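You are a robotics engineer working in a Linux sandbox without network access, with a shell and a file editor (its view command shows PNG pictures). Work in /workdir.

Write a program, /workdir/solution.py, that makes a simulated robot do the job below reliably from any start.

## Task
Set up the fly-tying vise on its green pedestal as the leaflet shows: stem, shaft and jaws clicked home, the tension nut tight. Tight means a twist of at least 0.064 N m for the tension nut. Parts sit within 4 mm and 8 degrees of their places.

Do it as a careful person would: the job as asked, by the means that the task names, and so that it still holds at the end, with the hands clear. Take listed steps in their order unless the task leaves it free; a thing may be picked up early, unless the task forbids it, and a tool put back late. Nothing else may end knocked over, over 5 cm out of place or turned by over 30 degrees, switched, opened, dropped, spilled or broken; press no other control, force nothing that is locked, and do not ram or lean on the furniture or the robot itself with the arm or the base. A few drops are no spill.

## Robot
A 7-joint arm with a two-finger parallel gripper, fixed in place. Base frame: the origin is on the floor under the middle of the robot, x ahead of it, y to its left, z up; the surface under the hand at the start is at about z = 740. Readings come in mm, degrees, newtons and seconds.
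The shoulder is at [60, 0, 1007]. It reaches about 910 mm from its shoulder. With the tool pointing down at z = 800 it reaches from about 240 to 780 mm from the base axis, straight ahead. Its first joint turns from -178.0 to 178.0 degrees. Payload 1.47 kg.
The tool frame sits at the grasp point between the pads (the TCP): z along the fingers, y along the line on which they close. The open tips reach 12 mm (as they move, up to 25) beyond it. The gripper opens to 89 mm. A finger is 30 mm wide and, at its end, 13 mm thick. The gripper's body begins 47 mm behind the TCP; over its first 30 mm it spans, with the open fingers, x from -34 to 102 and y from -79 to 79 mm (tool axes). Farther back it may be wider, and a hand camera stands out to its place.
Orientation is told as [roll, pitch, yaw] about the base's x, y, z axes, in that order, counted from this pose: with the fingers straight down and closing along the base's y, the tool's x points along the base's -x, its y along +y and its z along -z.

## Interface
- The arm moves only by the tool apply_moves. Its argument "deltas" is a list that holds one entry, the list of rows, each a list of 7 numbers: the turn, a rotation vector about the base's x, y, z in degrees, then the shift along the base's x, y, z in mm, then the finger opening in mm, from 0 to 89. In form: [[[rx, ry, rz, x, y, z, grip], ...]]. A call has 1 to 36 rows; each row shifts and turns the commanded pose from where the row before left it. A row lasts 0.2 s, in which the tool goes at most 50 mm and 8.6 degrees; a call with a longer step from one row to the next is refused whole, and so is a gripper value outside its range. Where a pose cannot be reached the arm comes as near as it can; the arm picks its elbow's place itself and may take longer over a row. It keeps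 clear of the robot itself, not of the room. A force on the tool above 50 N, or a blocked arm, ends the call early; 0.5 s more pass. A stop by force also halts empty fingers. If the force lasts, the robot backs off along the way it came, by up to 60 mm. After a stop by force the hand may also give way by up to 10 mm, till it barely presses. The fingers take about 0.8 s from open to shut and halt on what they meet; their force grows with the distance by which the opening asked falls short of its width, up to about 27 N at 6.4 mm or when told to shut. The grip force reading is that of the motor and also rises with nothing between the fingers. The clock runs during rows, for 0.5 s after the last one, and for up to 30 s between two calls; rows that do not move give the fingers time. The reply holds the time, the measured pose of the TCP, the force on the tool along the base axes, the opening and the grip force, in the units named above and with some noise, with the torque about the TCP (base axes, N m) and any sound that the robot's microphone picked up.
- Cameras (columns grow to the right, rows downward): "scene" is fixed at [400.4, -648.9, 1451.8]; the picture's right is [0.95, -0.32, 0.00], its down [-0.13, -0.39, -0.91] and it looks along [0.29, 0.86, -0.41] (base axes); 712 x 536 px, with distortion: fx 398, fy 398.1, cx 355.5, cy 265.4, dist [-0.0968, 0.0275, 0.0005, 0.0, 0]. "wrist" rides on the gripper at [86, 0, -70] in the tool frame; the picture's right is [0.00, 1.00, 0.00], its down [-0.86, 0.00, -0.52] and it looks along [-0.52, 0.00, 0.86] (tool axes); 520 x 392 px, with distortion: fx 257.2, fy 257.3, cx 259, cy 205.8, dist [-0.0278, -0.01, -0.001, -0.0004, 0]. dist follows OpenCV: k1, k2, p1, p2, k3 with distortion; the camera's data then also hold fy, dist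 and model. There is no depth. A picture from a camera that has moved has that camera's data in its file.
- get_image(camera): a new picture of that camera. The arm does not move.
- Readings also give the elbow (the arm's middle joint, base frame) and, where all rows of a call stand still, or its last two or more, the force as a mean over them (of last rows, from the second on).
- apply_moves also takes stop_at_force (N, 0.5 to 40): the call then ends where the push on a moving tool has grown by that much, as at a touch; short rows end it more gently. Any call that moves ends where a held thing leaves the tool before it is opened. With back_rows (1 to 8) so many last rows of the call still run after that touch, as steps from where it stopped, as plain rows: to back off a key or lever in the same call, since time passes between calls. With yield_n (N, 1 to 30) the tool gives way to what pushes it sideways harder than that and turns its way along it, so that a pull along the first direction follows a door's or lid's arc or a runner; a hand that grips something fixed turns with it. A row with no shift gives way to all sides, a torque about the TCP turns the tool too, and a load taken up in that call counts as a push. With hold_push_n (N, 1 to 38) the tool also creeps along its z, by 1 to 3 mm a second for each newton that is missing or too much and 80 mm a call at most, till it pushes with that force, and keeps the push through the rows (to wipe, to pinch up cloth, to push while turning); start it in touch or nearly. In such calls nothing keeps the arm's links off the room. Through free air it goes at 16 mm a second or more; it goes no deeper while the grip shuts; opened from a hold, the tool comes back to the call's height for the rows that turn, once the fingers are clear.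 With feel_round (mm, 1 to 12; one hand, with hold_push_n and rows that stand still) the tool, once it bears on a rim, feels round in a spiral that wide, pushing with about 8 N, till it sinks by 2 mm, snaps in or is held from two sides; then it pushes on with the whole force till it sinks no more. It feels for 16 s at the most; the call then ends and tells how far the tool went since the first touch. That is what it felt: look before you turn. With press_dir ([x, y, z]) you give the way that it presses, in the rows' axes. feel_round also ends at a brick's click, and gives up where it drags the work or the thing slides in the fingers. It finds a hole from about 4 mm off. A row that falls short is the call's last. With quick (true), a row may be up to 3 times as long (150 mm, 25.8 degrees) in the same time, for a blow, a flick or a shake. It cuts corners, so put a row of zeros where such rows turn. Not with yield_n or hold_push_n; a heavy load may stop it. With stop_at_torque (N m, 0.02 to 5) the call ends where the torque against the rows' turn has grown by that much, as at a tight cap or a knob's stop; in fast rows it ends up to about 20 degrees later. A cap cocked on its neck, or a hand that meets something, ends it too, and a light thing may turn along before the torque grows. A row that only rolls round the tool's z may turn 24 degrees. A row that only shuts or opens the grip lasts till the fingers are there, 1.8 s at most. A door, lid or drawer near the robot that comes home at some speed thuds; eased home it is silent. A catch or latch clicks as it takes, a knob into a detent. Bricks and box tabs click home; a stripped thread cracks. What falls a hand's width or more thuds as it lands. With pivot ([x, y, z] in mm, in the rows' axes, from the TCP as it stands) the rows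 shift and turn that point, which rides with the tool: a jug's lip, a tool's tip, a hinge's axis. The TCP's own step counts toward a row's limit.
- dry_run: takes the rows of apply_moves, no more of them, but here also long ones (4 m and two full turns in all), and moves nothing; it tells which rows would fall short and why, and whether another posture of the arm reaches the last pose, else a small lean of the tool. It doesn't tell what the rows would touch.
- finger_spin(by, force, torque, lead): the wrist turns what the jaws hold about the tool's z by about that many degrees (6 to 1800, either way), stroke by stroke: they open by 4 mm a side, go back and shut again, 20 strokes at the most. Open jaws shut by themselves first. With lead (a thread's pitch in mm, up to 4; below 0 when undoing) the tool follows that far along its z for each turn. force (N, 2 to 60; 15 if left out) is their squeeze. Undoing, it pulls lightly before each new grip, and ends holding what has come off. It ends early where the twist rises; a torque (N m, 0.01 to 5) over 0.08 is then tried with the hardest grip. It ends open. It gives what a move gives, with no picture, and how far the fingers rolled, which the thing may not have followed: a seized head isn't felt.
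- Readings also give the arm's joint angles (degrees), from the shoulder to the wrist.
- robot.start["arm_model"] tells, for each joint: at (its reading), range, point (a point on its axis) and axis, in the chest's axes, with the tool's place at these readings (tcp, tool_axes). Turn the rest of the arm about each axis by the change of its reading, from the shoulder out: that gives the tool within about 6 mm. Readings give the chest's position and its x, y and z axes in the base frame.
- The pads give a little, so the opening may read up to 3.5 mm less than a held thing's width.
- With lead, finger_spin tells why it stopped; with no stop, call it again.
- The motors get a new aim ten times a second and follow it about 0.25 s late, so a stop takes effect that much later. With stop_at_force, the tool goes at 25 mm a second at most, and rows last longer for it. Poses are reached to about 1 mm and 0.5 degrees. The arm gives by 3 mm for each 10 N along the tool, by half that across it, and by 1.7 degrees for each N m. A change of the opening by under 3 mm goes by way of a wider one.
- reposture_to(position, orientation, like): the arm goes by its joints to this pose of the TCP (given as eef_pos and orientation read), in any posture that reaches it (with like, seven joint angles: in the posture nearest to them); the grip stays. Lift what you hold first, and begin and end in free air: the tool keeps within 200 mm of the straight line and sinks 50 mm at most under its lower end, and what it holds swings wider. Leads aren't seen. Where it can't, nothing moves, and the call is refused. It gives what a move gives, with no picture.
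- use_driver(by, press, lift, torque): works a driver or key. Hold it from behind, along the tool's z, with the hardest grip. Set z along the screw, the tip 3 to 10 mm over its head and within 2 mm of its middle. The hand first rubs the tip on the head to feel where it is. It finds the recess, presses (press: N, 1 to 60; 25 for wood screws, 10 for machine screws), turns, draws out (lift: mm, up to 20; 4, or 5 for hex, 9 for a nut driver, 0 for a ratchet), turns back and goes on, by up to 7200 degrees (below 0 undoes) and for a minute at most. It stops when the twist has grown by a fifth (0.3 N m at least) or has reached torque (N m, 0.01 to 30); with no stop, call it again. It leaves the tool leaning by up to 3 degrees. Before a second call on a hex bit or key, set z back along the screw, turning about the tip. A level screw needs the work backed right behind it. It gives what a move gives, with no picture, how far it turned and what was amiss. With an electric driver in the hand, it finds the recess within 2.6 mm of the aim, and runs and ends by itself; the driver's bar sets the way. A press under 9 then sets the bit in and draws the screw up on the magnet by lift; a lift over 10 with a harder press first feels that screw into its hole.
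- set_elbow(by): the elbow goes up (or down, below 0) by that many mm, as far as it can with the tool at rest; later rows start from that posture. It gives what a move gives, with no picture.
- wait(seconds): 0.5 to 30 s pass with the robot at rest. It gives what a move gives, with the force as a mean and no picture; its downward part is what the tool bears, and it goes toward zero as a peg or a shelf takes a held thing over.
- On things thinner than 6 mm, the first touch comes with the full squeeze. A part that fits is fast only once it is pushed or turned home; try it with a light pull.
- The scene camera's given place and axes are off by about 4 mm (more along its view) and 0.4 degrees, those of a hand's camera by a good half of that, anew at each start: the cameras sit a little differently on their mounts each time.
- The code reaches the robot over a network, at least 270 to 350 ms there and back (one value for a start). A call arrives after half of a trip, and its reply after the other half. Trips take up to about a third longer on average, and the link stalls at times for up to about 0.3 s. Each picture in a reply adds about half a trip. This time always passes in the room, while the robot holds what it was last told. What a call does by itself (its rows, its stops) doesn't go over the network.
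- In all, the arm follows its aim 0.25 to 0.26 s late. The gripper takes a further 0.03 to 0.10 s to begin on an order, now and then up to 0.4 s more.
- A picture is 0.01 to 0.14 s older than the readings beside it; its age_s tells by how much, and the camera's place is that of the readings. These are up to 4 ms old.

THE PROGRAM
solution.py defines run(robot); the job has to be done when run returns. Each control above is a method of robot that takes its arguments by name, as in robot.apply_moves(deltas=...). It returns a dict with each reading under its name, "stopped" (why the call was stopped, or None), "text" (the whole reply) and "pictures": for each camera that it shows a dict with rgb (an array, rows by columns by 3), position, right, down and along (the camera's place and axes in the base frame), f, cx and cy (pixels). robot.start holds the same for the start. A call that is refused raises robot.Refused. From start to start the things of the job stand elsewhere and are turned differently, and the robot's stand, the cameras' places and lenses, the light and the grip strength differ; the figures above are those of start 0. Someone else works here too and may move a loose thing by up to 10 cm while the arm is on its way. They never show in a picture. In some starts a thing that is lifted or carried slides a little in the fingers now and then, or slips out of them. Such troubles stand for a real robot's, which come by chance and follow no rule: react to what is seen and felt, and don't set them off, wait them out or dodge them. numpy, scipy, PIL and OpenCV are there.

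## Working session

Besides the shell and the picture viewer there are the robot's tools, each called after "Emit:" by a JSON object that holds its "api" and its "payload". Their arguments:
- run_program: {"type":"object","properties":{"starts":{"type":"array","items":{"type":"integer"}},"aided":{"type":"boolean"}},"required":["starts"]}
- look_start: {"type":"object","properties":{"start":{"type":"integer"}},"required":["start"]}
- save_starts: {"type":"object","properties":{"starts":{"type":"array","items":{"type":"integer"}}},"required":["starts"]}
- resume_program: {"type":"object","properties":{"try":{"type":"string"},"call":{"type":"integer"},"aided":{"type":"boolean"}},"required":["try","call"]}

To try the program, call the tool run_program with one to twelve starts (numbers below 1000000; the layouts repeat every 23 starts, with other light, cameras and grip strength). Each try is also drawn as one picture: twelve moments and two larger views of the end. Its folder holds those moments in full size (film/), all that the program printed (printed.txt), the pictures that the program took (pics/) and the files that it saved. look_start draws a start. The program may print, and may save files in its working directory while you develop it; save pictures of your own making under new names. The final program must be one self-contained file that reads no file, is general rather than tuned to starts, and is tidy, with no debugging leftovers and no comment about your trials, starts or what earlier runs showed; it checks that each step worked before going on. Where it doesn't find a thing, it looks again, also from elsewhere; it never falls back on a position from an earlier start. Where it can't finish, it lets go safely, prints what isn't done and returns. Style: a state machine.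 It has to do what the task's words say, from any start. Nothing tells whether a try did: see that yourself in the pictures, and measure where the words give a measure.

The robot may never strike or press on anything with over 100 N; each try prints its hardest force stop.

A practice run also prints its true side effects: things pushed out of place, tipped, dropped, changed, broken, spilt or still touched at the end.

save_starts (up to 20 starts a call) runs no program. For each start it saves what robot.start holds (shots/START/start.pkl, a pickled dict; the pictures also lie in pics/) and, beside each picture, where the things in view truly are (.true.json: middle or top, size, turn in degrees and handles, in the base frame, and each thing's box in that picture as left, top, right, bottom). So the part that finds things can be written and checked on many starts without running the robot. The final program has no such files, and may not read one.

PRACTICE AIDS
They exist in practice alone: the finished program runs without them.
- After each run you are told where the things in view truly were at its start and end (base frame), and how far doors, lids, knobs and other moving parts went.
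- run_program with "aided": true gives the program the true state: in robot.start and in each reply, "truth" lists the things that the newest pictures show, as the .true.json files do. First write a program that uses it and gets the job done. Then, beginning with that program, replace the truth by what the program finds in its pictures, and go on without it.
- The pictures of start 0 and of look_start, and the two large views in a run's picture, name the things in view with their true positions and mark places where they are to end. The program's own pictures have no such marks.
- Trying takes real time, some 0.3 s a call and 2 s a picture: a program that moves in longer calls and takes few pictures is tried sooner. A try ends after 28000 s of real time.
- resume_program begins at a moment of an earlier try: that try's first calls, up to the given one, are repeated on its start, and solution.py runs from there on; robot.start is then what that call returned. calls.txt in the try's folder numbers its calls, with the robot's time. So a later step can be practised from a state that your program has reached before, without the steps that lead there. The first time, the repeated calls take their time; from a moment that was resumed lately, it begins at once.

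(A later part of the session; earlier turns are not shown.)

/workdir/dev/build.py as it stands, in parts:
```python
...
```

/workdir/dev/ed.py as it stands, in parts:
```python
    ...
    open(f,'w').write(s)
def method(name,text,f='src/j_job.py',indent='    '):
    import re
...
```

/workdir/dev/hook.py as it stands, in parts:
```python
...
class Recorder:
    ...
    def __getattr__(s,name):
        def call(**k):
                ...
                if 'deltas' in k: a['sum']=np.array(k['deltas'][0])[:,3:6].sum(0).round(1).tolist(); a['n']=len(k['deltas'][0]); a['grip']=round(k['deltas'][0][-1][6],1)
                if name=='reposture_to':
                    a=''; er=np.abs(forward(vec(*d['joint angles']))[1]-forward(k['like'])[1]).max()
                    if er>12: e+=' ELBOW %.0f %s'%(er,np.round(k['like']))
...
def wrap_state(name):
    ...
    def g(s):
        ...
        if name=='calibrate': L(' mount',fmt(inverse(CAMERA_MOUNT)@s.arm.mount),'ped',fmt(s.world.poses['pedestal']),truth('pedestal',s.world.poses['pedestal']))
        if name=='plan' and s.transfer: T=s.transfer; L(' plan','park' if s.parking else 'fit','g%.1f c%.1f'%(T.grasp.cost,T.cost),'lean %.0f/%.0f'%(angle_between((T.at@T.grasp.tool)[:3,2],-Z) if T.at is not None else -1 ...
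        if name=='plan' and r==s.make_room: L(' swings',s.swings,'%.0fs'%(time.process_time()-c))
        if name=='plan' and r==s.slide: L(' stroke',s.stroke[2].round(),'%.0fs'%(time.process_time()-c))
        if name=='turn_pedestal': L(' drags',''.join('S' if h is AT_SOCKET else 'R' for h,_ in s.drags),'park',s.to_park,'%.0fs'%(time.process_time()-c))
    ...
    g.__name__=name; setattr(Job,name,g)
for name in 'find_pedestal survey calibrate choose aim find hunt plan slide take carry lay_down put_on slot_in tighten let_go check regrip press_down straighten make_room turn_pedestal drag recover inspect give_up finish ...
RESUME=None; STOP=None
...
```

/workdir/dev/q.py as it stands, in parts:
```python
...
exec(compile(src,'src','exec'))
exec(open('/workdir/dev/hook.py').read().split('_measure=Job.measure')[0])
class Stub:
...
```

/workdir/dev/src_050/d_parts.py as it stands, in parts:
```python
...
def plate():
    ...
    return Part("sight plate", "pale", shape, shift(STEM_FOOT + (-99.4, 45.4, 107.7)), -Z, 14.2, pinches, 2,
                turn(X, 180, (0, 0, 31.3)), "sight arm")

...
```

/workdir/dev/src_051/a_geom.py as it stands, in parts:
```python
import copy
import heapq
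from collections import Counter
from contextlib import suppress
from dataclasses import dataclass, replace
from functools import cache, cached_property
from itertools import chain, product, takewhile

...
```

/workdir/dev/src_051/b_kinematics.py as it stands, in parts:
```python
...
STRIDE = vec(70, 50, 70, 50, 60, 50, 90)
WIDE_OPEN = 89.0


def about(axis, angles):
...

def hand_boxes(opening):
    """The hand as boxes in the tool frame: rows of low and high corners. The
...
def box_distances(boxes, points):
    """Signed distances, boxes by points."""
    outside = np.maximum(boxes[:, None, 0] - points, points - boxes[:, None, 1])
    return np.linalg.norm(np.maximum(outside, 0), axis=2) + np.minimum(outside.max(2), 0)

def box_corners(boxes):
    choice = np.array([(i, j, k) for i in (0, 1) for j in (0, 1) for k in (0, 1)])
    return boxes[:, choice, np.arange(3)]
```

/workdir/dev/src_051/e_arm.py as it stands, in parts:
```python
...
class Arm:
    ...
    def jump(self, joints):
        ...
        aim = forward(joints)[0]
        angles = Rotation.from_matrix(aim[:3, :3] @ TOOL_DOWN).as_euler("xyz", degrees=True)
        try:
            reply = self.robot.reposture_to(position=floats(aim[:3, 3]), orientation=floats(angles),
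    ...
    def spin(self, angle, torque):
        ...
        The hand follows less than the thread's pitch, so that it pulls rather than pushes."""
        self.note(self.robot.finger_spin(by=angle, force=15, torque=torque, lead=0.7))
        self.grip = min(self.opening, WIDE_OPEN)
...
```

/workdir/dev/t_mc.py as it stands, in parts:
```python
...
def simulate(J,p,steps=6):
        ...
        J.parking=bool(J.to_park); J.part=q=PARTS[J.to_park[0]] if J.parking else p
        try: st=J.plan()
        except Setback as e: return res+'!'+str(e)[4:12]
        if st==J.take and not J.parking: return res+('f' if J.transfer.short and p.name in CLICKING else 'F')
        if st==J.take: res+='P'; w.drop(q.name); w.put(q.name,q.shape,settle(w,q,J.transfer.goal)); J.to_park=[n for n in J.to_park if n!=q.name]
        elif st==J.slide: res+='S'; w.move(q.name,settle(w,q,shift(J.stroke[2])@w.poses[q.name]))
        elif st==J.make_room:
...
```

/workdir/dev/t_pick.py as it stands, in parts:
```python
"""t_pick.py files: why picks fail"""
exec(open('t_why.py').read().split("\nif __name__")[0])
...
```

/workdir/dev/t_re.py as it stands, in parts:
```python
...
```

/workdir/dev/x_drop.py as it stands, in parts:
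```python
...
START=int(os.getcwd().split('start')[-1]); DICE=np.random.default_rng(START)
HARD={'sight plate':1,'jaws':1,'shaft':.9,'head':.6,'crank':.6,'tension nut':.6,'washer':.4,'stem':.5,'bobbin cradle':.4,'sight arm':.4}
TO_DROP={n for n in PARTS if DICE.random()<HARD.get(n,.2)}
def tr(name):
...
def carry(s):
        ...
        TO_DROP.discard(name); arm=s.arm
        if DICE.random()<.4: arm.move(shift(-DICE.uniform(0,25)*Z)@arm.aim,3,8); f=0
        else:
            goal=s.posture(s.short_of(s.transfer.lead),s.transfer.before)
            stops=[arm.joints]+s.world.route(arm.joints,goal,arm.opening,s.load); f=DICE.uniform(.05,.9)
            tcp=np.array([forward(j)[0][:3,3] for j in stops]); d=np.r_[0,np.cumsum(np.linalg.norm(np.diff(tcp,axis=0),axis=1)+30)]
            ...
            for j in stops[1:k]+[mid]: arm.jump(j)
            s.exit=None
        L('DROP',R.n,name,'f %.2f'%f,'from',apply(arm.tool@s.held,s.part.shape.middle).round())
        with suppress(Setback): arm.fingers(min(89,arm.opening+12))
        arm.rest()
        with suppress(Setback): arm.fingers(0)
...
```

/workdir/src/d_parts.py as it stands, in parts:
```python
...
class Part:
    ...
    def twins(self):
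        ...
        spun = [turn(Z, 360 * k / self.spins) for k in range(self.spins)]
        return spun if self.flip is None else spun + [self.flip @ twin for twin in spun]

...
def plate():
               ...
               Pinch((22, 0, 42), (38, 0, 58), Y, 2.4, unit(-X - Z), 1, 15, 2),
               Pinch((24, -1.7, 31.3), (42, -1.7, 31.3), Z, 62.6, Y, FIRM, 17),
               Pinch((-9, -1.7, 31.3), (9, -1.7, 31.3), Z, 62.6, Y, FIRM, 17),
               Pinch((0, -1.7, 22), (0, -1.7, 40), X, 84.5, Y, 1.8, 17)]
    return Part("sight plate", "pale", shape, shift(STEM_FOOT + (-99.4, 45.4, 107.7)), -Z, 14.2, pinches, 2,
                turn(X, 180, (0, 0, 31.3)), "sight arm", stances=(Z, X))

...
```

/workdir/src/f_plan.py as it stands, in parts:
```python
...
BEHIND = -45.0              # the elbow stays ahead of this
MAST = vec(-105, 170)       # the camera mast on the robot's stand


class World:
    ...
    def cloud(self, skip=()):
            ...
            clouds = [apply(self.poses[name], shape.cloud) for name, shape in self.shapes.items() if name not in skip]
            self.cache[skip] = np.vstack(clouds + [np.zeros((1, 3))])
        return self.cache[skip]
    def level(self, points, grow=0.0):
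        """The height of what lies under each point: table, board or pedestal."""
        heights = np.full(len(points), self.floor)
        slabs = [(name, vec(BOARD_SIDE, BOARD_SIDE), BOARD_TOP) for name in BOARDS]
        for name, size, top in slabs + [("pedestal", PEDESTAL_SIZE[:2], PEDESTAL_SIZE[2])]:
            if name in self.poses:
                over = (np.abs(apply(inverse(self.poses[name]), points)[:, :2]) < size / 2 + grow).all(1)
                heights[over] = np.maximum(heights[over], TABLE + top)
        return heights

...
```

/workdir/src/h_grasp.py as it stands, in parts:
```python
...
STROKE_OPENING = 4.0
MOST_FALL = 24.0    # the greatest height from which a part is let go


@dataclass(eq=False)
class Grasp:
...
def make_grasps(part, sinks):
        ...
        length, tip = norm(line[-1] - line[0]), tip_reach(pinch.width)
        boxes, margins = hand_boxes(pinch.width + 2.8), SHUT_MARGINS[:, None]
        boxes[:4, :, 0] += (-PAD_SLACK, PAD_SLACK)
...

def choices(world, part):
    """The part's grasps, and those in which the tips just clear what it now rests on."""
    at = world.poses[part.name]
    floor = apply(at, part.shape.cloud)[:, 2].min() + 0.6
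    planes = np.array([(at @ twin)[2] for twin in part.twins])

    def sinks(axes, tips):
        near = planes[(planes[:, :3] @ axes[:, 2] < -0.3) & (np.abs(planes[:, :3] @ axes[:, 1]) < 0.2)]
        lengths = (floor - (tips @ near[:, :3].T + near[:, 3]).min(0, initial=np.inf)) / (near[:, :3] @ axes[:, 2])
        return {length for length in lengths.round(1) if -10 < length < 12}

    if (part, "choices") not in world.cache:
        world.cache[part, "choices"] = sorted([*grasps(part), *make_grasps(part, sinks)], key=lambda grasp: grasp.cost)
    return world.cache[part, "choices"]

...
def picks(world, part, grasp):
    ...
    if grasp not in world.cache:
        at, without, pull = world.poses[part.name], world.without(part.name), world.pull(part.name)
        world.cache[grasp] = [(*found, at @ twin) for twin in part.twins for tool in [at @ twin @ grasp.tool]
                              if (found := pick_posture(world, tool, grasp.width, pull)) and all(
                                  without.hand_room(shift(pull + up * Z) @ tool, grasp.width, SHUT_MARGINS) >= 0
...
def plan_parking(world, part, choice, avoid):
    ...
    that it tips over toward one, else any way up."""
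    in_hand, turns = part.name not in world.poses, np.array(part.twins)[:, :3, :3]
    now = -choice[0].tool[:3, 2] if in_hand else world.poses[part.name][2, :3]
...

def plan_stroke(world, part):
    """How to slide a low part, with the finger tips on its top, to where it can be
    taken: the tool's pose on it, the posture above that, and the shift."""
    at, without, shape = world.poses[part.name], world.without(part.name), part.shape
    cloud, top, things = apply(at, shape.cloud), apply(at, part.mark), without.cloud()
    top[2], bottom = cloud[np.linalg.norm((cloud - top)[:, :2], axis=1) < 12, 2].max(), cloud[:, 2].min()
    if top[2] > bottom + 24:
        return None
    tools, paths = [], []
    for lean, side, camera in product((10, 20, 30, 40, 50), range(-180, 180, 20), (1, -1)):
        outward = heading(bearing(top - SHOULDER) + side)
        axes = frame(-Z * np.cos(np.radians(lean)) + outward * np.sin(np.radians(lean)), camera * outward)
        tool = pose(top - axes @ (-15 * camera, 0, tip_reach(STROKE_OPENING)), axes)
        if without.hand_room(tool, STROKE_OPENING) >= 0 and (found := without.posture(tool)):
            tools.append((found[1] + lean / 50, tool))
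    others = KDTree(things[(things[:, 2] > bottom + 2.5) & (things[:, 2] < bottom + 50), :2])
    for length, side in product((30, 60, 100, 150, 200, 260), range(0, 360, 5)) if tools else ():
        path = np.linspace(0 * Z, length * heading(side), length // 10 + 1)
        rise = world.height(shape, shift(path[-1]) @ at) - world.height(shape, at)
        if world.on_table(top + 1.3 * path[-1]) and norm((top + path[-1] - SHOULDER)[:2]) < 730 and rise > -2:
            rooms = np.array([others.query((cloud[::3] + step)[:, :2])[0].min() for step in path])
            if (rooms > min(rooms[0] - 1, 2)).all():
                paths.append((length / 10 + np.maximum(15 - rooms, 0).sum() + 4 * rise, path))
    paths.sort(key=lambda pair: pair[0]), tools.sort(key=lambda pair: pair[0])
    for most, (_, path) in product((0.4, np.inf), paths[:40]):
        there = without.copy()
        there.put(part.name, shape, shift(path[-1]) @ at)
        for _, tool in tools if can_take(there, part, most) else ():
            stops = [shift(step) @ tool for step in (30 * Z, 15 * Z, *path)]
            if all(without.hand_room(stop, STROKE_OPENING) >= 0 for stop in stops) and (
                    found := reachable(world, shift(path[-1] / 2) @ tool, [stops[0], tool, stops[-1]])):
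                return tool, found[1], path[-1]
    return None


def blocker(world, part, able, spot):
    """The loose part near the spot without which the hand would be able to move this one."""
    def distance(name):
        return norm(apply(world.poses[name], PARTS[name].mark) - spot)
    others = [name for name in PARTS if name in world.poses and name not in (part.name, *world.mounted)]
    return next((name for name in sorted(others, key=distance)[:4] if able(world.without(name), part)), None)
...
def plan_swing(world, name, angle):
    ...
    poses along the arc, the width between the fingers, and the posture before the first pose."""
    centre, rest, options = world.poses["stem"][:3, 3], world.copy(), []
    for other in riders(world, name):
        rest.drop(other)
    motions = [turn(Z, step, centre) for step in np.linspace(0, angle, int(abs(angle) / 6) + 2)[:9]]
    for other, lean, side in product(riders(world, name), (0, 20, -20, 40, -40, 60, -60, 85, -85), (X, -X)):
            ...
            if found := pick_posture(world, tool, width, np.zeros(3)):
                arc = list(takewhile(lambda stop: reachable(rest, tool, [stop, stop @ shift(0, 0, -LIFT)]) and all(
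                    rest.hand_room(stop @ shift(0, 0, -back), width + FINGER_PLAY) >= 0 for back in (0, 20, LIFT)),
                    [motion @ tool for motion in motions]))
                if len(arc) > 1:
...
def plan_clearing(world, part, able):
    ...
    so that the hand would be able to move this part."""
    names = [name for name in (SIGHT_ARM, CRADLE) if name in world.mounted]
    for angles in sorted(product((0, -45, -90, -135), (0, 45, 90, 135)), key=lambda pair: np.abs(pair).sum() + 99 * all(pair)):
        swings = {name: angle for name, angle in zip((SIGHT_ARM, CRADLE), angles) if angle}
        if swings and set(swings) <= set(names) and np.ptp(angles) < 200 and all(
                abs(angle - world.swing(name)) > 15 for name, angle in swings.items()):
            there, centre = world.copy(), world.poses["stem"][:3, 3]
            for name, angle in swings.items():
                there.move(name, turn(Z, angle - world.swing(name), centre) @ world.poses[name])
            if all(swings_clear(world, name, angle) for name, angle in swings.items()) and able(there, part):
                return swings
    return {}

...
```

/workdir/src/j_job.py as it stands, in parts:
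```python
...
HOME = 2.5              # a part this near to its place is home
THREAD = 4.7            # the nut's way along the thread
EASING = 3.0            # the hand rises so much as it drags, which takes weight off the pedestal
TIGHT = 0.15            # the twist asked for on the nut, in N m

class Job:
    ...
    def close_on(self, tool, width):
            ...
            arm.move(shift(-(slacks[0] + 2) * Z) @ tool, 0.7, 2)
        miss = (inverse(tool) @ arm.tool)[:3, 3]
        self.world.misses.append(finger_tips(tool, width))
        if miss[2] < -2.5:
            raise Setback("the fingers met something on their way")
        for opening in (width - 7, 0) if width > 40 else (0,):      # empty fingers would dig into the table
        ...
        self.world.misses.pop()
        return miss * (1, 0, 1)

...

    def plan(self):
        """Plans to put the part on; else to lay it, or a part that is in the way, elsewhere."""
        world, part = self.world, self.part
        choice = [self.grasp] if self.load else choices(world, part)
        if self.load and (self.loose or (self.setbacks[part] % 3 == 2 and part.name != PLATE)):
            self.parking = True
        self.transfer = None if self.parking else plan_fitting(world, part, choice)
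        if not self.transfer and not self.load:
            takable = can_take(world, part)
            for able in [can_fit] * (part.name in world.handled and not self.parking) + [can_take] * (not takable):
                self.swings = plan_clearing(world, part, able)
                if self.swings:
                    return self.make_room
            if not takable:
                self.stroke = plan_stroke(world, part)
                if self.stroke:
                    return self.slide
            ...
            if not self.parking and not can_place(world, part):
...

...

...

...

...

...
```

```bash
cd /workdir/dev; cat > /tmp/e3.py <<'E'
exec(open('/workdir/dev/ed.py').read())
sub('src/d_parts.py',
'''               Pinch((24, -1.7, 31.3), (42, -1.7, 31.3), Z, 62.6, Y, FIRM, 17),
               Pinch((-9, -1.7, 31.3), (9, -1.7, 31.3), Z, 62.6, Y, FIRM, 17),
''','','''"sight arm", stances=(Z, X))''','''"sight arm")''')
sub('src/j_job.py',
'''        miss = (inverse(tool) @ arm.tool)[:3, 3]
        self.world.misses.append(finger_tips(tool, width))
        if miss[2] < -2.5:''','''        self.world.misses.append(finger_tips(tool, width))
        miss = (inverse(tool) @ arm.tool)[:3, 3]
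        if miss[2] < -2.5:''',
'''        return miss * (1, 0, 1)''','''        return (inverse(tool) @ arm.tool)[:3, 3] * (1, 0, 1) if min(slacks) <= 2.5 else miss * (1, 0, 1)''')
function('src/h_grasp.py','plan_stroke','''
def plan_stroke(world, part):
    """How to slide a part to where it can be taken, with the finger tips on its top or else behind it:
    the tool's first pose, the posture above that, the shift, and whether the tips press down."""
    at, without, shape = world.poses[part.name], world.without(part.name), part.shape
    cloud, top, things = apply(at, shape.cloud), apply(at, part.mark), without.cloud()
    top[2], bottom = cloud[np.linalg.norm((cloud - top)[:, :2], axis=1) < 12, 2].max(), cloud[:, 2].min()
    tops, behinds, paths = [], [], []
    for lean, side, camera in product((0, 10, 20, 30, 40, 50), range(-180, 180, 20), (1, -1)):
        outward = heading(bearing(top - SHOULDER) + side)
        axes = frame(-Z * np.cos(np.radians(lean)) + outward * np.sin(np.radians(lean)), camera * outward)
        tool = pose(top - axes @ (-15 * camera, 0, tip_reach(STROKE_OPENING)), axes)
        if found := without.posture(tool):
            if lean and top[2] < bottom + 24 and without.hand_room(tool, STROKE_OPENING) >= 0:
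                tops.append((found[1] + lean / 50, tool))
            if lean <= 20 and top[2] > bottom + 7:
                middle = apply(at, part.weight) * (1, 1, 0) + (bottom + 2.5) * Z
                behinds.append((found[1] + lean / 50, shift(middle - top - 15 * outward) @ tool))
    others = KDTree(things[(things[:, 2] > bottom + 2.5) & (things[:, 2] < bottom + 50), :2])
    for length, side in product((30, 60, 100, 150, 200, 260), range(0, 360, 5)):
        path = np.linspace(0 * Z, length * heading(side), length // 10 + 1)
        rise = world.height(shape, shift(path[-1]) @ at) - world.height(shape, at)
        if world.on_table(top + 1.3 * path[-1]) and norm((top + path[-1] - SHOULDER)[:2]) < 730 and rise > -2:
            rooms = np.array([others.query((cloud[::3] + step)[:, :2])[0].min() for step in path])
            if (rooms > min(rooms[0] - 1, 2)).all():
                paths.append((length / 10 + np.maximum(15 - rooms, 0).sum() + 4 * rise, path))
    for options in (tops, behinds, paths):
        options.sort(key=lambda pair: pair[0])

    def strokes(path):
        for pressing, options in ((True, tops), (False, behinds)):
            for _, tool in options:
                backs = [shift(-back * unit(path[-1])) @ tool for back in np.arange(16, 70, 3)]
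                start = tool if pressing else next((back for back in backs if world.hand_room(back, STROKE_OPENING) >= 0), tool)
                stops = [shift(step) @ start for step in (30 * Z, 15 * Z, *path)]
                if (pressing or all(world.hand_room(stop, STROKE_OPENING) >= 0 for stop in stops[:3])) and all(
                        without.hand_room(stop, STROKE_OPENING) >= 0 for stop in stops) and (
                        found := reachable(world, shift(path[-1] / 2) @ start, [stops[0], start, stops[-1]])):
                    yield start, found[1], path[-1], pressing

    last_resort = None
    for stroke in islice(filter(None, (next(strokes(path), None) for _, path in paths[:120])), 25):
        there = without.copy()
        there.put(part.name, shape, shift(stroke[2]) @ at)
        if can_take(there, part, 0.4):
            return stroke
        last_resort = last_resort or can_take(there, part) and stroke
    return last_resort
''')
method('slide','''
    def slide(self):
        arm, name, (tool, above, step, pressing) = self.arm, self.part.name, self.stroke
        arm.fingers(STROKE_OPENING)
        self.travel(above)
        self.exit = arm.aim
        if not arm.move(shift(5 * pressing * Z) @ tool, 3, 4):
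            raise Setback("the fingers met something on their way")
        if pressing:
            arm.move(shift(-3 * Z) @ tool, 0.7, 2)
            arm.wipe(step, 4)
        else:
            arm.move(shift(step) @ tool, 3, 6)
        self.world.move(name, shift((arm.tool - tool)[:3, 3] * (1, 1, 0)) @ self.world.poses[name])
        self.exit = shift(30 * Z) @ arm.aim
        self.back_out()
        return self.find
''')
sub('src/a_geom.py','chain, product','chain, islice, product')
sub('dev/t_mc.py',"res+='S';","res+='S' if J.stroke[3] else 's';")
sub('dev/hook.py',"s.stroke[2].round(),","s.stroke[2].round(),s.stroke[3],")
E
python /tmp/e3.py; (OMP_NUM_THREADS=1 timeout 560 python t_re.py /tmp/mc_head_1_8.pkl /tmp/mc_head_3_4.pkl /tmp/mc_head_4_8.pkl /tmp/mc_tension_nut_0_4.pkl  > /tmp/o1.txt 2>&1 &  OMP_NUM_THREADS=1 timeout 560 python t_re.py /tmp/mc_jaws_1_[67].pkl /tmp/mc_jaws_2_[49].pkl > /tmp/o2.txt 2>&1; wait); cat /tmp/o1.txt /tmp/o2.txt | cut -c1-170
```

```text
head_1_8 [118  31  11] sF 144s
jaws_1_6 [-155   12    9] P(s-45.)F 56s
jaws_1_7 [-36   0  25] !hand has 298s
jaws_2_4 [58 73  8] SP(s-45.)F 96s
```

```bash
cd /workdir/dev; cat > t_prof.py <<'E'
exec(open('t_mc.py').read().split("if __name__")[0])
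import cProfile,pstats,signal
f=sys.argv[1]; name=' '.join(f.split('_')[1:-2]); J=load(f)[0]; p=PARTS[name]
pr=cProfile.Profile()
def stop(*a): raise KeyboardInterrupt
signal.signal(signal.SIGALRM,stop); signal.alarm(int(sys.argv[2]))
try: pr.enable(); print(simulate(J,p,1))
except KeyboardInterrupt: print('timeout')
pr.disable(); st=pstats.Stats(pr)
for k,v in sorted(st.stats.items(),key=lambda kv:-kv[1][3])[:22]: print('%-22s n %7d cum %.1f own %.1f'%(k[2][:22],v[0],v[3],v[2]))
E
(OMP_NUM_THREADS=1 python t_prof.py /tmp/mc_head_3_4.pkl 150 > /tmp/o1.txt 2>&1 & OMP_NUM_THREADS=1 python t_prof.py /tmp/mc_tension_nut_0_4.pkl 150 > /tmp/o2.txt 2>&1; wait); paste /tmp/o1.txt /tmp/o2.txt
```

```text
timeout	!hand has
simulate               n       1 cum 150.0 own 0.0	simulate               n       1 cum 126.8 own 0.0
plan                   n       1 cum 150.0 own 0.0	plan                   n       1 cum 126.8 own 0.0
hand_room              n   52642 cum 130.0 own 0.5	hand_room              n  176146 cum 94.9 own 0.8
plan_stroke            n       1 cum 129.6 own 0.1	box_room               n  176173 cum 88.3 own 6.7
<genexpr>              n      20 cum 127.4 own 0.0	can_take               n      14 cum 86.2 own 0.0
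<built-in method built n      20 cum 127.4 own 0.0	<built-in method built n      14 cum 84.5 own 0.0
strokes                n      20 cum 127.3 own 0.8	picks                  n   23658 cum 84.5 own 4.7
box_room               n   52668 cum 126.8 own 14.4	<genexpr>              n   23646 cum 84.5 own 0.1
<genexpr>              n    2491 cum 109.3 own 0.2	pick_posture           n  567744 cum 78.3 own 4.6
box_distances          n   48188 cum 76.7 own 29.1	plan_clearing          n       2 cum 76.6 own 0.0
<method 'reduce' of 'n n  727727 cum 56.0 own 56.0	level                  n  177037 cum 46.8 own 16.8
<method 'max' of 'nump n  124352 cum 31.1 own 0.4	<built-in method built n     117 cum 37.5 own 0.0
_amax                  n  124352 cum 30.7 own 0.2	plan_stroke            n       1 cum 33.9 own 0.1
norm                   n  158916 cum 19.2 own 4.5	<genexpr>              n     117 cum 30.5 own 0.0
<built-in method built n    2944 cum 18.5 own 0.0	strokes                n     116 cum 30.5 own 0.6
level                  n   53532 cum 17.2 own 6.2	<method 'reduce' of 'n n 1033450 cum 20.7 own 20.7
plan_clearing          n       2 cum 16.6 own 0.0	box_distances          n    9198 cum 20.1 own 6.9
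<genexpr>              n    6684 cum 12.5 own 0.0	<genexpr>              n    1320 cum 18.1 own 0.1
can_take               n      13 cum 10.1 own 0.0	inverse                n  540376 cum 14.3 own 7.4
<method 'all' of 'nump n  205787 cum 9.8 own 0.5	<built-in method built n    2032 cum 13.9 own 0.0
_all                   n  210696 cum 9.3 own 0.3	pose                   n 1216999 cum 13.8 own 4.7
picks                  n   58136 cum 9.2 own 0.6	apply                  n  779110 cum 12.8 own 12.3
```

```bash
cd /workdir/dev; cat > /tmp/e4.py <<'E'
exec(open('/workdir/dev/ed.py').read())
sub('src/b_kinematics.py',
'''    outside = np.maximum(boxes[:, None, 0] - points, points - boxes[:, None, 1])
    return np.linalg.norm(np.maximum(outside, 0), axis=2) + np.minimum(outside.max(2), 0)''',
'''    (low, high), columns = boxes.transpose(1, 2, 0)[..., None].copy(), points.T[:, None].copy()
    outside = np.maximum(low - columns, columns - high)
    return np.sqrt((np.maximum(outside, 0) ** 2).sum(0)) + np.minimum(outside.max(0), 0)''',
'''def hand_boxes(opening):''','''@lru_cache(64)
def hand_boxes(opening):''',
'''    choice = np.array([(i, j, k) for i in (0, 1) for j in (0, 1) for k in (0, 1)])
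    return boxes[:, choice, np.arange(3)]''','''    return boxes[:, CORNERS, (0, 1, 2)]''',
'''WIDE_OPEN = 89.0
''','''WIDE_OPEN = 89.0
CORNERS = np.array(list(product((0, 1), repeat=3)))
''')
sub('src/a_geom.py','import cache, cached_property','import cache, cached_property, lru_cache')
sub('src/h_grasp.py',
"hand_boxes(pinch.width + 2.8), SHUT","hand_boxes(pinch.width + 2.8).copy(), SHUT",
'''def choices(world, part):
    """The part's grasps, and those in which the tips just clear what it now rests on."""
    at = world.poses[part.name]
    floor = apply(at, part.shape.cloud)[:, 2].min() + 0.6
    planes = np.array([(at @ twin)[2] for twin in part.twins])
''','''def choices(world, part):
    return resting_grasps(part, tuple(world.poses[part.name][2, :3].round(6)))


@lru_cache(4)
def resting_grasps(part, up):
    """The part's grasps, and those in which the tips just clear what it rests on that way up."""
    floor, planes = (part.shape.cloud @ up).min() + 0.6, up @ part.twins[:, :3]
''',
'''    if (part, "choices") not in world.cache:
        world.cache[part, "choices"] = sorted([*grasps(part), *make_grasps(part, sinks)], key=lambda grasp: grasp.cost)
    return world.cache[part, "choices"]''','''    return sorted([*grasps(part), *make_grasps(part, sinks)], key=lambda grasp: grasp.cost)''',
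'''        at, without, pull = world.poses[part.name], world.without(part.name), world.pull(part.name)
        world.cache[grasp] = [(*found, at @ twin) for twin in part.twins for tool in [at @ twin @ grasp.tool]
''','''        poses, without, pull = world.poses[part.name] @ part.twins, world.without(part.name), world.pull(part.name)
        lowest = (poses[:, 2, :3] @ grasp.corners.T).min(1) + poses[:, 2, 3]
        world.cache[grasp] = [(*found, at) for at in poses[lowest > TABLE] for tool in [at @ grasp.tool]
''',
"np.array(part.twins)[:, :3, :3]","part.twins[:, :3, :3]",
'''    names = [name for name in (SIGHT_ARM, CRADLE) if name in world.mounted]
    for angles in sorted(product((0, -45, -90, -135), (0, 45, 90, 135)), key=lambda pair: np.abs(pair).sum() + 99 * all(pair)):
        swings = {name: angle for name, angle in zip((SIGHT_ARM, CRADLE), angles) if angle}
        if swings and set(swings) <= set(names) and np.ptp(angles) < 200 and all(
                abs(angle - world.swing(name)) > 15 for name, angle in swings.items()):
            there, centre = world.copy(), world.poses["stem"][:3, 3]
            for name, angle in swings.items():
                there.move(name, turn(Z, angle - world.swing(name), centre) @ world.poses[name])
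            if all(swings_clear(world, name, angle) for name, angle in swings.items()) and able(there, part):
                return swings
    return {}''','''    if part.base != SIGHT_ARM and not able(world.without(PLATE).without(SIGHT_ARM).without(CRADLE), part):
        return {}
    for swings in CLEARINGS:
        if all(name in world.mounted and abs(angle - world.swing(name)) > 15 and swings_clear(world, name, angle)
               for name, angle in swings.items()):
            there = world.copy()
            for name, angle in swings.items():
                there.move(name, turn(Z, angle - world.swing(name), world.poses["stem"][:3, 3]) @ world.poses[name])
            if able(there, part):
                return swings
    return {}''',
'''MOST_FALL = 24.0    # the greatest height from which a part is let go
''','''MOST_FALL = 24.0    # the greatest height from which a part is let go
CLEARINGS = [{name: way * angle} for angle in (45, 90, 135) for name, way in ((SIGHT_ARM, -1), (CRADLE, 1))]
CLEARINGS += [{SIGHT_ARM: -45, CRADLE: 45}, {SIGHT_ARM: -90, CRADLE: 90}]
''',
'''    centre, rest, options = world.poses["stem"][:3, 3], world.copy(), []
    for other in riders(world, name):
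        rest.drop(other)
''','''    centre, rest, options = world.poses["stem"][:3, 3], reduce(World.without, riders(world, name), world), []
''',
"if part.base != SIGHT_ARM and not able(world.without(PLATE).without(SIGHT_ARM).without(CRADLE), part):",
"if part.name not in TILLERS and not able(reduce(World.without, TILLERS, world), part):")
sub('src/a_geom.py','lru_cache','lru_cache, reduce')
sub('src/d_parts.py','return spun if self.flip is None else spun + [self.flip @ twin for twin in spun]','return np.array(spun if self.flip is None else spun + [self.flip @ twin for twin in spun])')
sub('src/f_plan.py',
'''            self.cache[skip] = np.vstack(clouds + [np.zeros((1, 3))])''','''            self.cache[skip] = np.asfortranarray(np.vstack(clouds + [np.zeros((1, 3))]))''',
'''        heights = np.full(len(points), self.floor)
        slabs = [(name, vec(BOARD_SIDE, BOARD_SIDE), BOARD_TOP) for name in BOARDS]
        for name, size, top in slabs + [("pedestal", PEDESTAL_SIZE[:2], PEDESTAL_SIZE[2])]:
            if name in self.poses:
                over = (np.abs(apply(inverse(self.poses[name]), points)[:, :2]) < size / 2 + grow).all(1)
                heights[over] = np.maximum(heights[over], TABLE + top)
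        return heights''','''        heights = np.full(len(points), self.floor)
        for name, (length, width, top) in SLABS.items():
            if name in self.poses:
                x, y = np.abs((points - self.poses[name][:3, 3]) @ self.poses[name][:3, :2]).T
                heights[(x < length / 2 + grow) & (y < width / 2 + grow)] = max(self.floor, TABLE + top)
        return heights''',
'''MAST = vec(-105, 170)       # the camera mast on the robot's stand
''','''MAST = vec(-105, 170)       # the camera mast on the robot's stand
SLABS = {**{name: (BOARD_SIDE, BOARD_SIDE, BOARD_TOP) for name in BOARDS}, "pedestal": PEDESTAL_SIZE}
''')
E
python /tmp/e4.py; grep -n "twins" ../src/*.py | grep -v "for twin in" | cut -c1-170; (OMP_NUM_THREADS=1 python t_prof.py /tmp/mc_head_3_4.pkl 150 > /tmp/o1.txt 2>&1 & OMP_NUM_THREADS=1 python t_prof.py /tmp/mc_tension_nut_0_4.pkl 150 > /tmp/o2.txt 2>&1; wait); paste /tmp/o1.txt /tmp/o2.txt
```

```text
../src/d_parts.py:54:    def twins(self):
../src/h_grasp.py:66:    floor, planes = (part.shape.cloud @ up).min() + 0.6, up @ part.twins[:, :3]
../src/h_grasp.py:135:        poses, without, pull = world.poses[part.name] @ part.twins, world.without(part.name), world.pull(part.name)
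../src/h_grasp.py:175:    options = [(part.twins, range(0, 32, 4) if part.depth > 60 else (0, 1.5, 3))]
../src/h_grasp.py:177:        options = [(part.twins, (-2,)), (part.twins, (3, 6))]
../src/h_grasp.py:208:    in_hand, turns = part.name not in world.poses, part.twins[:, :3, :3]
s?	!hand has
simulate               n       1 cum 145.5 own 0.0	simulate               n       1 cum 17.9 own 0.0
plan                   n       1 cum 145.4 own 0.0	plan                   n       1 cum 17.9 own 0.0
plan_stroke            n       1 cum 142.0 own 0.1	plan_stroke            n       1 cum 14.0 own 0.1
<genexpr>              n     100 cum 138.8 own 0.0	<built-in method built n     117 cum 11.6 own 0.0
<built-in method built n      99 cum 138.8 own 0.0	<genexpr>              n     117 cum 11.0 own 0.0
strokes                n     124 cum 138.8 own 2.4	strokes                n     116 cum 11.0 own 0.5
hand_room              n  173336 cum 130.2 own 0.8	hand_room              n   28220 cum 10.9 own 0.1
box_room               n  173367 cum 129.3 own 21.7	box_room               n   28225 cum 10.8 own 1.5
<genexpr>              n   11619 cum 107.2 own 0.4	<genexpr>              n    1320 cum 6.3 own 0.0
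box_distances          n  175822 cum 58.1 own 47.8	box_distances          n    6635 cum 3.7 own 3.1
<built-in method built n   12041 cum 23.2 own 0.1	level                  n   29089 cum 3.3 own 2.9
level                  n  174232 cum 18.5 own 16.2	<built-in method built n    1952 cum 3.1 own 0.0
<method 'reduce' of 'n n 1773193 cum 16.7 own 16.7	can_take               n       3 cum 2.7 own 0.0
<genexpr>              n   27654 cum 14.3 own 0.1	<built-in method built n       3 cum 2.7 own 0.0
apply                  n  383945 cum 10.3 own 10.0	picks                  n    5068 cum 2.7 own 0.3
<method 'min' of 'nump n  890687 cum 7.4 own 1.1	<genexpr>              n    5067 cum 2.7 own 0.0
_amin                  n  890688 cum 6.3 own 0.6	posture                n     216 cum 2.3 own 0.0
inverse                n  175825 cum 6.0 own 2.9	<genexpr>              n    2952 cum 2.1 own 0.0
<method 'max' of 'nump n  357816 cum 5.5 own 0.5	pick_posture           n    5580 cum 2.0 own 0.2
pose                   n  424265 cum 5.2 own 1.7	<method 'reduce' of 'n n  160080 cum 1.9 own 1.9
<method 'sum' of 'nump n  184795 cum 5.2 own 0.6	arm_room               n     858 cum 1.5 own 0.5
_amax                  n  357817 cum 4.9 own 0.3	norm                   n   38026 cum 1.2 own 0.5
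```

```bash
cd /workdir/dev; cat > t_st.py <<'E'
exec(open('t_pick.py').read().split("\nif __name__")[0])
f=sys.argv[1]; name=' '.join(f.split('_')[1:-2]); J=load(f)[0]; p=PARTS[name]; w=J.world
import inspect
s=src[src.index('def plan_stroke'):src.index('def blocker')].replace("    last_resort = None\n","    return locals()\n    last_resort = None\n"); exec(s); V=plan_stroke(w,p)
print(len(V['tops']),len(V['behinds']),len(V['paths'])); ped=w.poses['pedestal']
print([tuple((ped[:3,:3].T@q[-1])[:2].round().astype(int).tolist()) for _,q in V['paths'][:120:6]])
print(apply(inverse(ped),[SHOULDER]).round(), {n:apply(inverse(ped),w.poses[n][:3,3]).round()[:2] for n in w.poses if n not in w.mounted})
wo=w.without(name); c=Counter()
for _,path in V['paths'][:120:6]:
    for _,tool in V['tops']:
        stops=[shift(st)@tool for st in (30*Z,15*Z,*path)]
        bad=[who(wo,s_,4) for s_ in stops if wo.hand_room(s_,4)<0]
        c[bad[0] if bad else 'reach' if not reachable(w,shift(path[-1]/2)@tool,[stops[0],tool,stops[-1]]) else 'ok']+=1
print(c)
E
OMP_NUM_THREADS=1 python t_st.py /tmp/mc_tension_nut_0_4.pkl;  OMP_NUM_THREADS=1 python t_st.py /tmp/mc_jaws_1_7.pkl
```

```text
2 10 116
[(30, -3), (29, -8), (26, -15), (22, 21), (58, 15), (54, -26), (19, -23), (39, 45), (72, 70), (31, 52), (56, -83), (11, 28), (21, 56), (86, -51), (65, 135), (94, 33), (41, 144), (28, 147), (1, 100), (7, -100)]
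[[ 101. -531.  267.]] {'pedestal': array([0., 0.]), 'stem board': array([-274.,  -77.]), 'head board': array([326.,  69.]), 'leaflet': array([-52., 250.]), 'jaws': array([294.,  85.]), 'tension nut': array([96., 31.])}
Counter({'shaft/9': 40})
6 16 175
[(27, 14), (16, 25), (1, 30), (-14, 27), (-25, 16), (-30, 4), (-32, 51), (-53, 28), (30, 4), (23, 55), (13, 59), (-30, -4), (-29, -7), (6, 150), (-70, 133), (-127, 80), (-9, 200), (-108, 168), (-133, 69), (-176, 191)]
[[410. 326. 267.]] {'pedestal': array([0., 0.]), 'stem board': array([ 240., -134.]), 'head board': array([-114.,  247.]), 'leaflet': array([-162.,   -7.]), 'jaws': array([-18.,   9.])}
Counter({'bobbin cradle/2': 60, 'bobbin cradle/0': 40, 'bobbin cradle/1': 20})
```

```bash
cd /workdir/dev; cat > /tmp/e5.py <<'E'
exec(open('/workdir/dev/ed.py').read())
sub('src/h_grasp.py',
"product((0, 10, 20, 30, 40, 50), range(-180, 180, 20), (1, -1))","product((0, 10, 20, 30, 45, 60, 68), range(-180, 180, 24), (1, -1))",
"product((30, 60, 100, 150, 200, 260), range(0, 360, 5))","product((35, 80, 130, 190, 260), range(0, 360, 6))",
'''        for pressing, options in ((True, tops), (False, behinds)):
            for _, tool in options:
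                backs = [shift(-back * unit(path[-1])) @ tool for back in np.arange(16, 70, 3)]
                start = tool if pressing else next((back for back in backs if world.hand_room(back, STROKE_OPENING) >= 0), tool)
                stops = [shift(step) @ start for step in (30 * Z, 15 * Z, *path)]
                if (pressing or all(world.hand_room(stop, STROKE_OPENING) >= 0 for stop in stops[:3])) and all(
                        without.hand_room(stop, STROKE_OPENING) >= 0 for stop in stops) and (
                        found := reachable(world, shift(path[-1] / 2) @ start, [stops[0], start, stops[-1]])):
                    yield start, found[1], path[-1], pressing
''','''        for _, tool, pressing in tools:
            for back in (0,) if pressing else range(16, 70, 4):
                start = shift(-back * unit(path[-1])) @ tool
                stops = [shift(step) @ start for step in (30 * Z, 15 * Z, *path[::2], path[-1])]
                if not clear(without, stops[2:] if back <= 16 else stops[2:3]):
                    break
                if clear(without if pressing else world, stops[2::-1]):
                    if found := reachable(world, shift(path[-1] / 2) @ start, [stops[0], start, stops[-1]]):
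                        yield start, found[1], path[-1], pressing
                    break
''',
"    def strokes(path):\n","    def clear(things, stops):\n        return all(things.hand_room(stop, STROKE_OPENING) >= 0 for stop in stops)\n\n    def strokes(path):\n",
"tops, behinds, paths = [], [], []","tools, paths = [], []",
"tops.append((found[1] + lean / 50, tool))","tools.append((found[1] + lean / 50, tool, True))",
"behinds.append((found[1] + lean / 50, shift(middle - top - 15 * outward) @ tool))","tools.append((found[1] + lean / 50 + 2, shift(middle - top - 15 * outward) @ tool, False))",
'''    for options in (tops, behinds, paths):
        options.sort(key=lambda pair: pair[0])
''','''    paths.sort(key=itemgetter(0)), tools.sort(key=itemgetter(0))
''',"paths[:120])), 25)","paths[:100])), 20)")
sub('src/a_geom.py','takewhile\n','takewhile\nfrom operator import itemgetter\n')
method('plan','''
    def plan(self):
        """Plans to put the part on; else to make room for that, or to lay it elsewhere."""
        world, part = self.world, self.part
        choice = [self.grasp] if self.load else choices(world, part)
        if self.load and (self.loose or (self.setbacks[part] % 3 == 2 and part.name != PLATE)):
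            self.parking = True
        self.transfer = None if self.parking else plan_fitting(world, part, choice)
        if not self.transfer and not self.load:
            self.swings = part.name in world.handled and not self.parking and plan_clearing(world, part, can_fit)
            if self.swings:
                return self.make_room
            if not can_take(world, part):
                return self.free_part
            if not self.parking and not can_place(world, part):
                return self.clear_away(blocker(world, part, can_place, world.goal(part)[0][:3, 3]))
        if not self.transfer:
            self.parking = True
            self.transfer = plan_parking(world, part, choice, [world.poses["pedestal"]] + self.avoid)
        if not self.transfer:
            raise Setback("there is no place to lay it")
        self.grasp = self.transfer.grasp
        return self.carry if self.load else self.take

    def free_part(self):
        """Plans what to do about a part that lies where the hand cannot take it."""
        world, part = self.world, self.part
        self.swings = plan_clearing(world, part, can_take)
        self.stroke = not self.swings and plan_stroke(world, part)
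        if self.stroke:
            return self.slide
        name = not self.swings and blocker(world, part, can_take, apply(world.poses[part.name], part.mark))
        self.swings = self.swings or not name and plan_clearing(world, part, plan_stroke)
        return self.make_room if self.swings else self.clear_away(name)
''')
method('tighten','''
    def tighten(self):
        """Screws the nut on. The hand follows it between the spins, with open fingers."""
        arm, goal, way, held = self.arm, self.transfer.goal, self.transfer.way, self.held
        arm.push(way, 1.5, 0)
        left = self.left()
        self.suppose(arm.tool @ held)
        for _ in range(7):
            self.tight = arm.spin(540, TIGHT)
            if self.tight or self.loose[0].name != NUT or arm.opening < self.grasp.width + 3:
                break
            left = max(left - 1.5 * PITCH, 0.5)
            self.hop(pose(goal[:3, 3] - left * way, frame(way, arm.tool[:3, 0])) @ shift(-held[:3, 3]))
        self.exit = arm.aim @ shift(0, 0, -LIFT)
        arm.fingers(max(arm.grip, self.grasp.width + FINGER_PLAY))
        self.back_out()
        return self.choose
''')
sub('src/j_job.py',"THREAD = 4.7            # the nut's way along the thread\n","THREAD = 4.7            # the nut's way along the thread\nPITCH = 0.75            # and its way in one turn\n")
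sub('src/e_arm.py','lead=0.7','lead=0.3',
'''        angles = Rotation.from_matrix(aim[:3, :3] @ TOOL_DOWN).as_euler("xyz", degrees=True)
''','''        with warnings.catch_warnings():
            warnings.simplefilter("ignore")     # for a level hand more than one set of angles will do
            angles = Rotation.from_matrix(aim[:3, :3] @ TOOL_DOWN).as_euler("xyz", degrees=True)
''')
sub('src/a_geom.py','import heapq\n','import heapq\nimport warnings\n')
sub('src/i_drag.py','< 1.5\n','< 1.05\n')
sub('dev/hook.py',"hunt plan slide","hunt plan free_part slide","if name=='plan' and r==s.make_room","if name in('plan','free_part') and r==s.make_room","if name=='plan' and r==s.slide","if name=='free_part' and r==s.slide",
"if name=='plan' and s.transfer:","if name=='plan' and s.transfer and r in(s.take,s.carry):",
"                if name=='reposture_to':\n","                if name=='finger_spin': e+=' q %s'%np.round(d['joint angles']).astype(int)\n                if name=='reposture_to':\n")
sub('dev/t_mc.py',"        try: st=J.plan()\n","        try:\n            st=J.plan()\n            if st==J.free_part: st=st()\n")
E
python /tmp/e5.py; (OMP_NUM_THREADS=1 timeout 560 python t_re.py /tmp/mc_head_1_8.pkl /tmp/mc_head_3_4.pkl /tmp/mc_head_4_8.pkl /tmp/mc_tension_nut_0_4.pkl  > /tmp/o1.txt 2>&1 &  OMP_NUM_THREADS=1 timeout 560 python t_re.py /tmp/mc_jaws_1_[678].pkl /tmp/mc_jaws_2_[49].pkl > /tmp/o2.txt 2>&1; wait); cat /tmp/o1.txt /tmp/o2.txt | cut -c1-170
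```

```text
head_1_8 [118  31  11] sF 12s
head_3_4 [-346  -63   23] sPF 17s
head_4_8 [223 276  15] !hand has 6s
tension_nut_0_4 [96 31  5] SPF 9s
jaws_1_6 [-155   12    9] P(s-45.)F 14s
jaws_1_7 [-36   0  25] !hand has 29s
jaws_1_8 [-14 125   9] (s-90..)PF 13s
jaws_2_4 [58 73  8] SP(s-45.)F 12s
jaws_2_9 [14 11 24] (b90..)SPP? 72s
```

```bash
cd /workdir/dev; cat > t_st.py <<'E'
exec(open('t_pick.py').read().split("\nif __name__")[0])
f=sys.argv[1]; name=' '.join(f.split('_')[1:-2]); J=load(f)[0]; p=PARTS[name]; w=reduce(World.without,TILLERS,J.world)
print('full',plan_stroke(w,p) and 1)
s=src[src.index('def plan_stroke'):src.index('def blocker')].replace("    last_resort = None\n","    return locals()\n    last_resort = None\n"); exec(s); V=plan_stroke(w,p)
print(Counter(t[2] for t in V['tools']),len(V['paths'])); ped=w.poses['pedestal']
print([tuple((ped[:3,:3].T@q[-1])[:2].round().astype(int).tolist()) for _,q in V['paths'][:100:5]])
wo=w.without(name); c=Counter()
for _,path in V['paths'][:100:5]:
    for _,tool,pr in V['tools']:
        stops=[shift(st-(not pr)*30*unit(path[-1]))@tool for st in (30*Z,15*Z,*path)]
        bad=[who(wo,s_,4) for s_ in stops if wo.hand_room(s_,4)<0]
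        c[pr,bad[0] if bad else 'reach' if not reachable(w,shift(path[-1]/2)@tool,[stops[0],tool,stops[-1]]) else 'ok']+=1
print(c)
E
OMP_NUM_THREADS=1 python t_st.py /tmp/mc_jaws_1_7.pkl;  OMP_NUM_THREADS=1 python t_st.py /tmp/mc_head_4_8.pkl
```

```text
full False
Counter({False: 24, True: 22}) 119
[(25, 24), (10, 34), (-8, 34), (-24, 25), (-34, 10), (32, 15), (35, 1), (-61, 52), (-55, 58), (-44, 122), (-74, 30), (-25, 188), (-116, 150), (-157, 107), (-159, 206), (45, 66), (6, 80), (-35, 72), (94, 90), (37, 125)]
Counter({(True, 'ok'): 218, (False, 'shaft/7'): 81, (True, 'shaft/7'): 55, (False, 'stacker funnel/0'): 38, (False, 'stem/9'): 36, (True, 'shaft/9'): 35, (False, 'stacker funnel/2'): 35, (False, 'stacker funnel/1'): 30, (False, 'stacker cup/0'): 28, (False, 'stacker funnel/3'): 28, (False, 'stacker cup/2'): 27, (False, 'head/9'): 27, (False, 'pedestal/2'): 26, (True, 'shaft/8'): 18, (True, 'yellow spool/7'): 18, (False, 'red spool/2'): 18, (True, 'reach'): 18, (False, 'shaft/9'): 17, (False, 'pedestal/0'): 16, (True, 'stem/6'): 14, (False, 'head/8'): 14, (True, 'leaflet/9'): 12, (True, 'stem/7'): 11, (False, 'leaflet/9'): 10, (False, 'shaft/6'): 10, (False, 'head/7'): 10, (False, 'shaft/8'): 8, (True, 'head board/9'): 8, (False, 'red spool/0'): 7, (True, 'stacker funnel/5'): 6, (True, 'head board/8'): 6, (False, 'stacker funnel/5'): 5, (True, 'stacker funnel/7'): 5, (False, 'red spool/3'): 4, (True, 'spacer sleeve/6'): 3, (True, 'spacer sleeve/7'): 3, (False, 'stem/8'): 2, (False, 'red spool/1'): 2, (True, 'stop collar/5'): 2, (True, 'stacker funnel/9'): 2, (True, 'leaflet/7'): 2, (True, 'stop collar/6'): 1, (True, 'stem/4'): 1, (True, 'head/9'): 1, (False, 'ok'): 1, (True, 'head board/7'): 1})
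full None
Counter({False: 8}) 2
[(-190, -8)]
Counter({(False, 'head board/0'): 4, (False, 'head board/2'): 4})
```

```bash
cd /workdir/dev; cat > /tmp/e6.py <<'E'
exec(open('/workdir/dev/ed.py').read())
sub('src/h_grasp.py',"paths.append((length / 10 + np.maximum(15 - rooms, 0).sum() + 4 * rise, path))","paths.append((length / 10 + np.maximum(15 - rooms, 0).sum() + max(50 - rooms[-1], 0) / 3 + rise, path))")
E
python /tmp/e6.py; (OMP_NUM_THREADS=1 timeout 560 python t_re.py /tmp/mc_jaws_1_7.pkl /tmp/mc_head_1_8.pkl /tmp/mc_head_3_4.pkl  /tmp/mc_tension_nut_0_4.pkl  > /tmp/o1.txt 2>&1;  OMP_NUM_THREADS=1 timeout 460 python t_mc.py 8 "sight plate" >> /tmp/o1.txt 2>&1 &  OMP_NUM_THREADS=1 timeout 500 python t_sim.py $(seq 0 22) > /tmp/o2.txt 2>&1; wait); cat /tmp/o1.txt /tmp/o2.txt | cut -c1-200
```

```text
Still running in the background as job /tmp/bash_jobs.1000/2786e2a55202 (pid 4152).
```

```bash
sleep 20; cat /tmp/o1.txt /tmp/o2.txt | sed 's/PARK \([a-z ]*\) g[0-9.]* c[0-9.]* l[0-9/]* [0-9]*s/P:\1/g' | cut -c1-200
```

```text
jaws_1_7 [-36   0  25] (b135...)S(s-45.)F 107s
head_1_8 [118  31  11] sF 9s
head_3_4 [-346  -63   23] sPF 14s
tension_nut_0_4 [96 31  5] SPF 7s
sight plate 0 [0. 0. 1.] F F F F F F F F (3s)
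sight plate 1 [-1.  0.  0.] F F F F F F F F (10s)
sight plate 2 [-0.  1. -0.] (s-45.)F (s-90..)F (s-45.)F (s-90..)F (b90..)F (s-45.)F (b90..)F F (31s)
0 55s DRAG SSSSSSSSSSSSSSSSSS ->r582 a143  24s | spacer sleeve g2.0 c2.2 l16/90 3s
1 16s DRAG RRRS ->r523 a-139  7s
2 42s yellow spool g0.4 c0.7 l17/17 18s | DRAG RRRRRRSSSSSSS ->r399 a-80  8s
3 15s DRAG SSS ->r576 a-135 NOT WELL 3s
4 15s DRAG SSSSSSSSSS ->r448 a84  6s | P:washer
5 12s DRAG SS ->r592 a110  2s | P:washer
6 17s DRAG  ->r549 a-101  2s
7 17s DRAG SSSSSSSSS ->r431 a-123  3s | P:washer1 1s
8 14s DRAG SSSSSSSSSS ->r444 a87  4s
9 30s blocker stem 14s | P:stem7 0s | red spool g0.7 c0.9 l33/33 19s | DRAG  ->r442 a95  2s
10 13s DRAG  ->r379 a92  2s
11 16s DRAG  ->r438 a-90  6s
12 8s DRAG SS ->r417 a81  1s | P:washer
13 17s DRAG  ->r482 a-91  3s
14 38s DRAG RRRRRRRSSSSSSS ->r470 a90  25s | SLIDE washer (20, array([-32., -14.,   0.])) 1s | P:washer
15 10s DRAG  ->r525 a-89  2s | P:washer
16 12s DRAG  ->r446 a-80  2s | SLIDE washer (45, array([-141., -127.,    0.])) 0s | P:washer1 1s
17 11s DRAG SSS ->r577 a-139  2s
18 13s DRAG SSSSSS ->r599 a-145  2s | P:crank | bobbin cradle g1.9 c3.1 l43/45 2s
19 12s DRAG  ->r408 a80  2s | P:washer
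20 44s yellow spool g0.4 c0.7 l17/17 14s | DRAG RRRRSSSSSSSSSS ->r394 a-77  8s | stop collar g0.2 c1.1 l0/0 s28 10s
21 10s DRAG SSSSSS ->r534 a142  2s
22 10s DRAG SSSSSSSSSSS ->r478 a-132  3s | P:crank
```

```bash
cd /workdir/dev; sed -i 's/< 1.05$/< 1.15/' ../src/i_drag.py; python - <<'E'
exec(open('/workdir/dev/ed.py').read())
sub('dev/x_drop.py',"HARD={'sight plate':1,'jaws':1,'shaft':.9,'head':.6,'crank':.6,'tension nut':.6,'washer':.4,'stem':.5,'bobbin cradle':.4,'sight arm':.4}","HARD={'sight plate':1,'jaws':1,'shaft':.5,'head':.5,'crank':.5,'tension nut':.4,'washer':.3,'stem':.15,'bobbin cradle':.15,'sight arm':.15}","HARD.get(n,.2)","HARD.get(n,.08)",
"if DICE.random()<.4:","if name!=PLATE and DICE.random()<.3:","f=DICE.uniform(.05,.9)","f=DICE.uniform(.05,.5) if name==PLATE else DICE.uniform(.3,.97)",
"            s.exit=None\n","            s.exit=None\n            if name==PLATE:\n                with suppress(Setback): arm.move(shift(25*Z)@arm.aim@turn(X,14),5,8)\n")
E
./res.sh; python build.py /tmp/hook_built.py x_drop.py; python -c "
import ast;ast.parse(open('/workdir/solution.py').read())"; python -m pyflakes ../solution.py 2>/dev/null | head
```

```text
RESUME=None; STOP=None
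```

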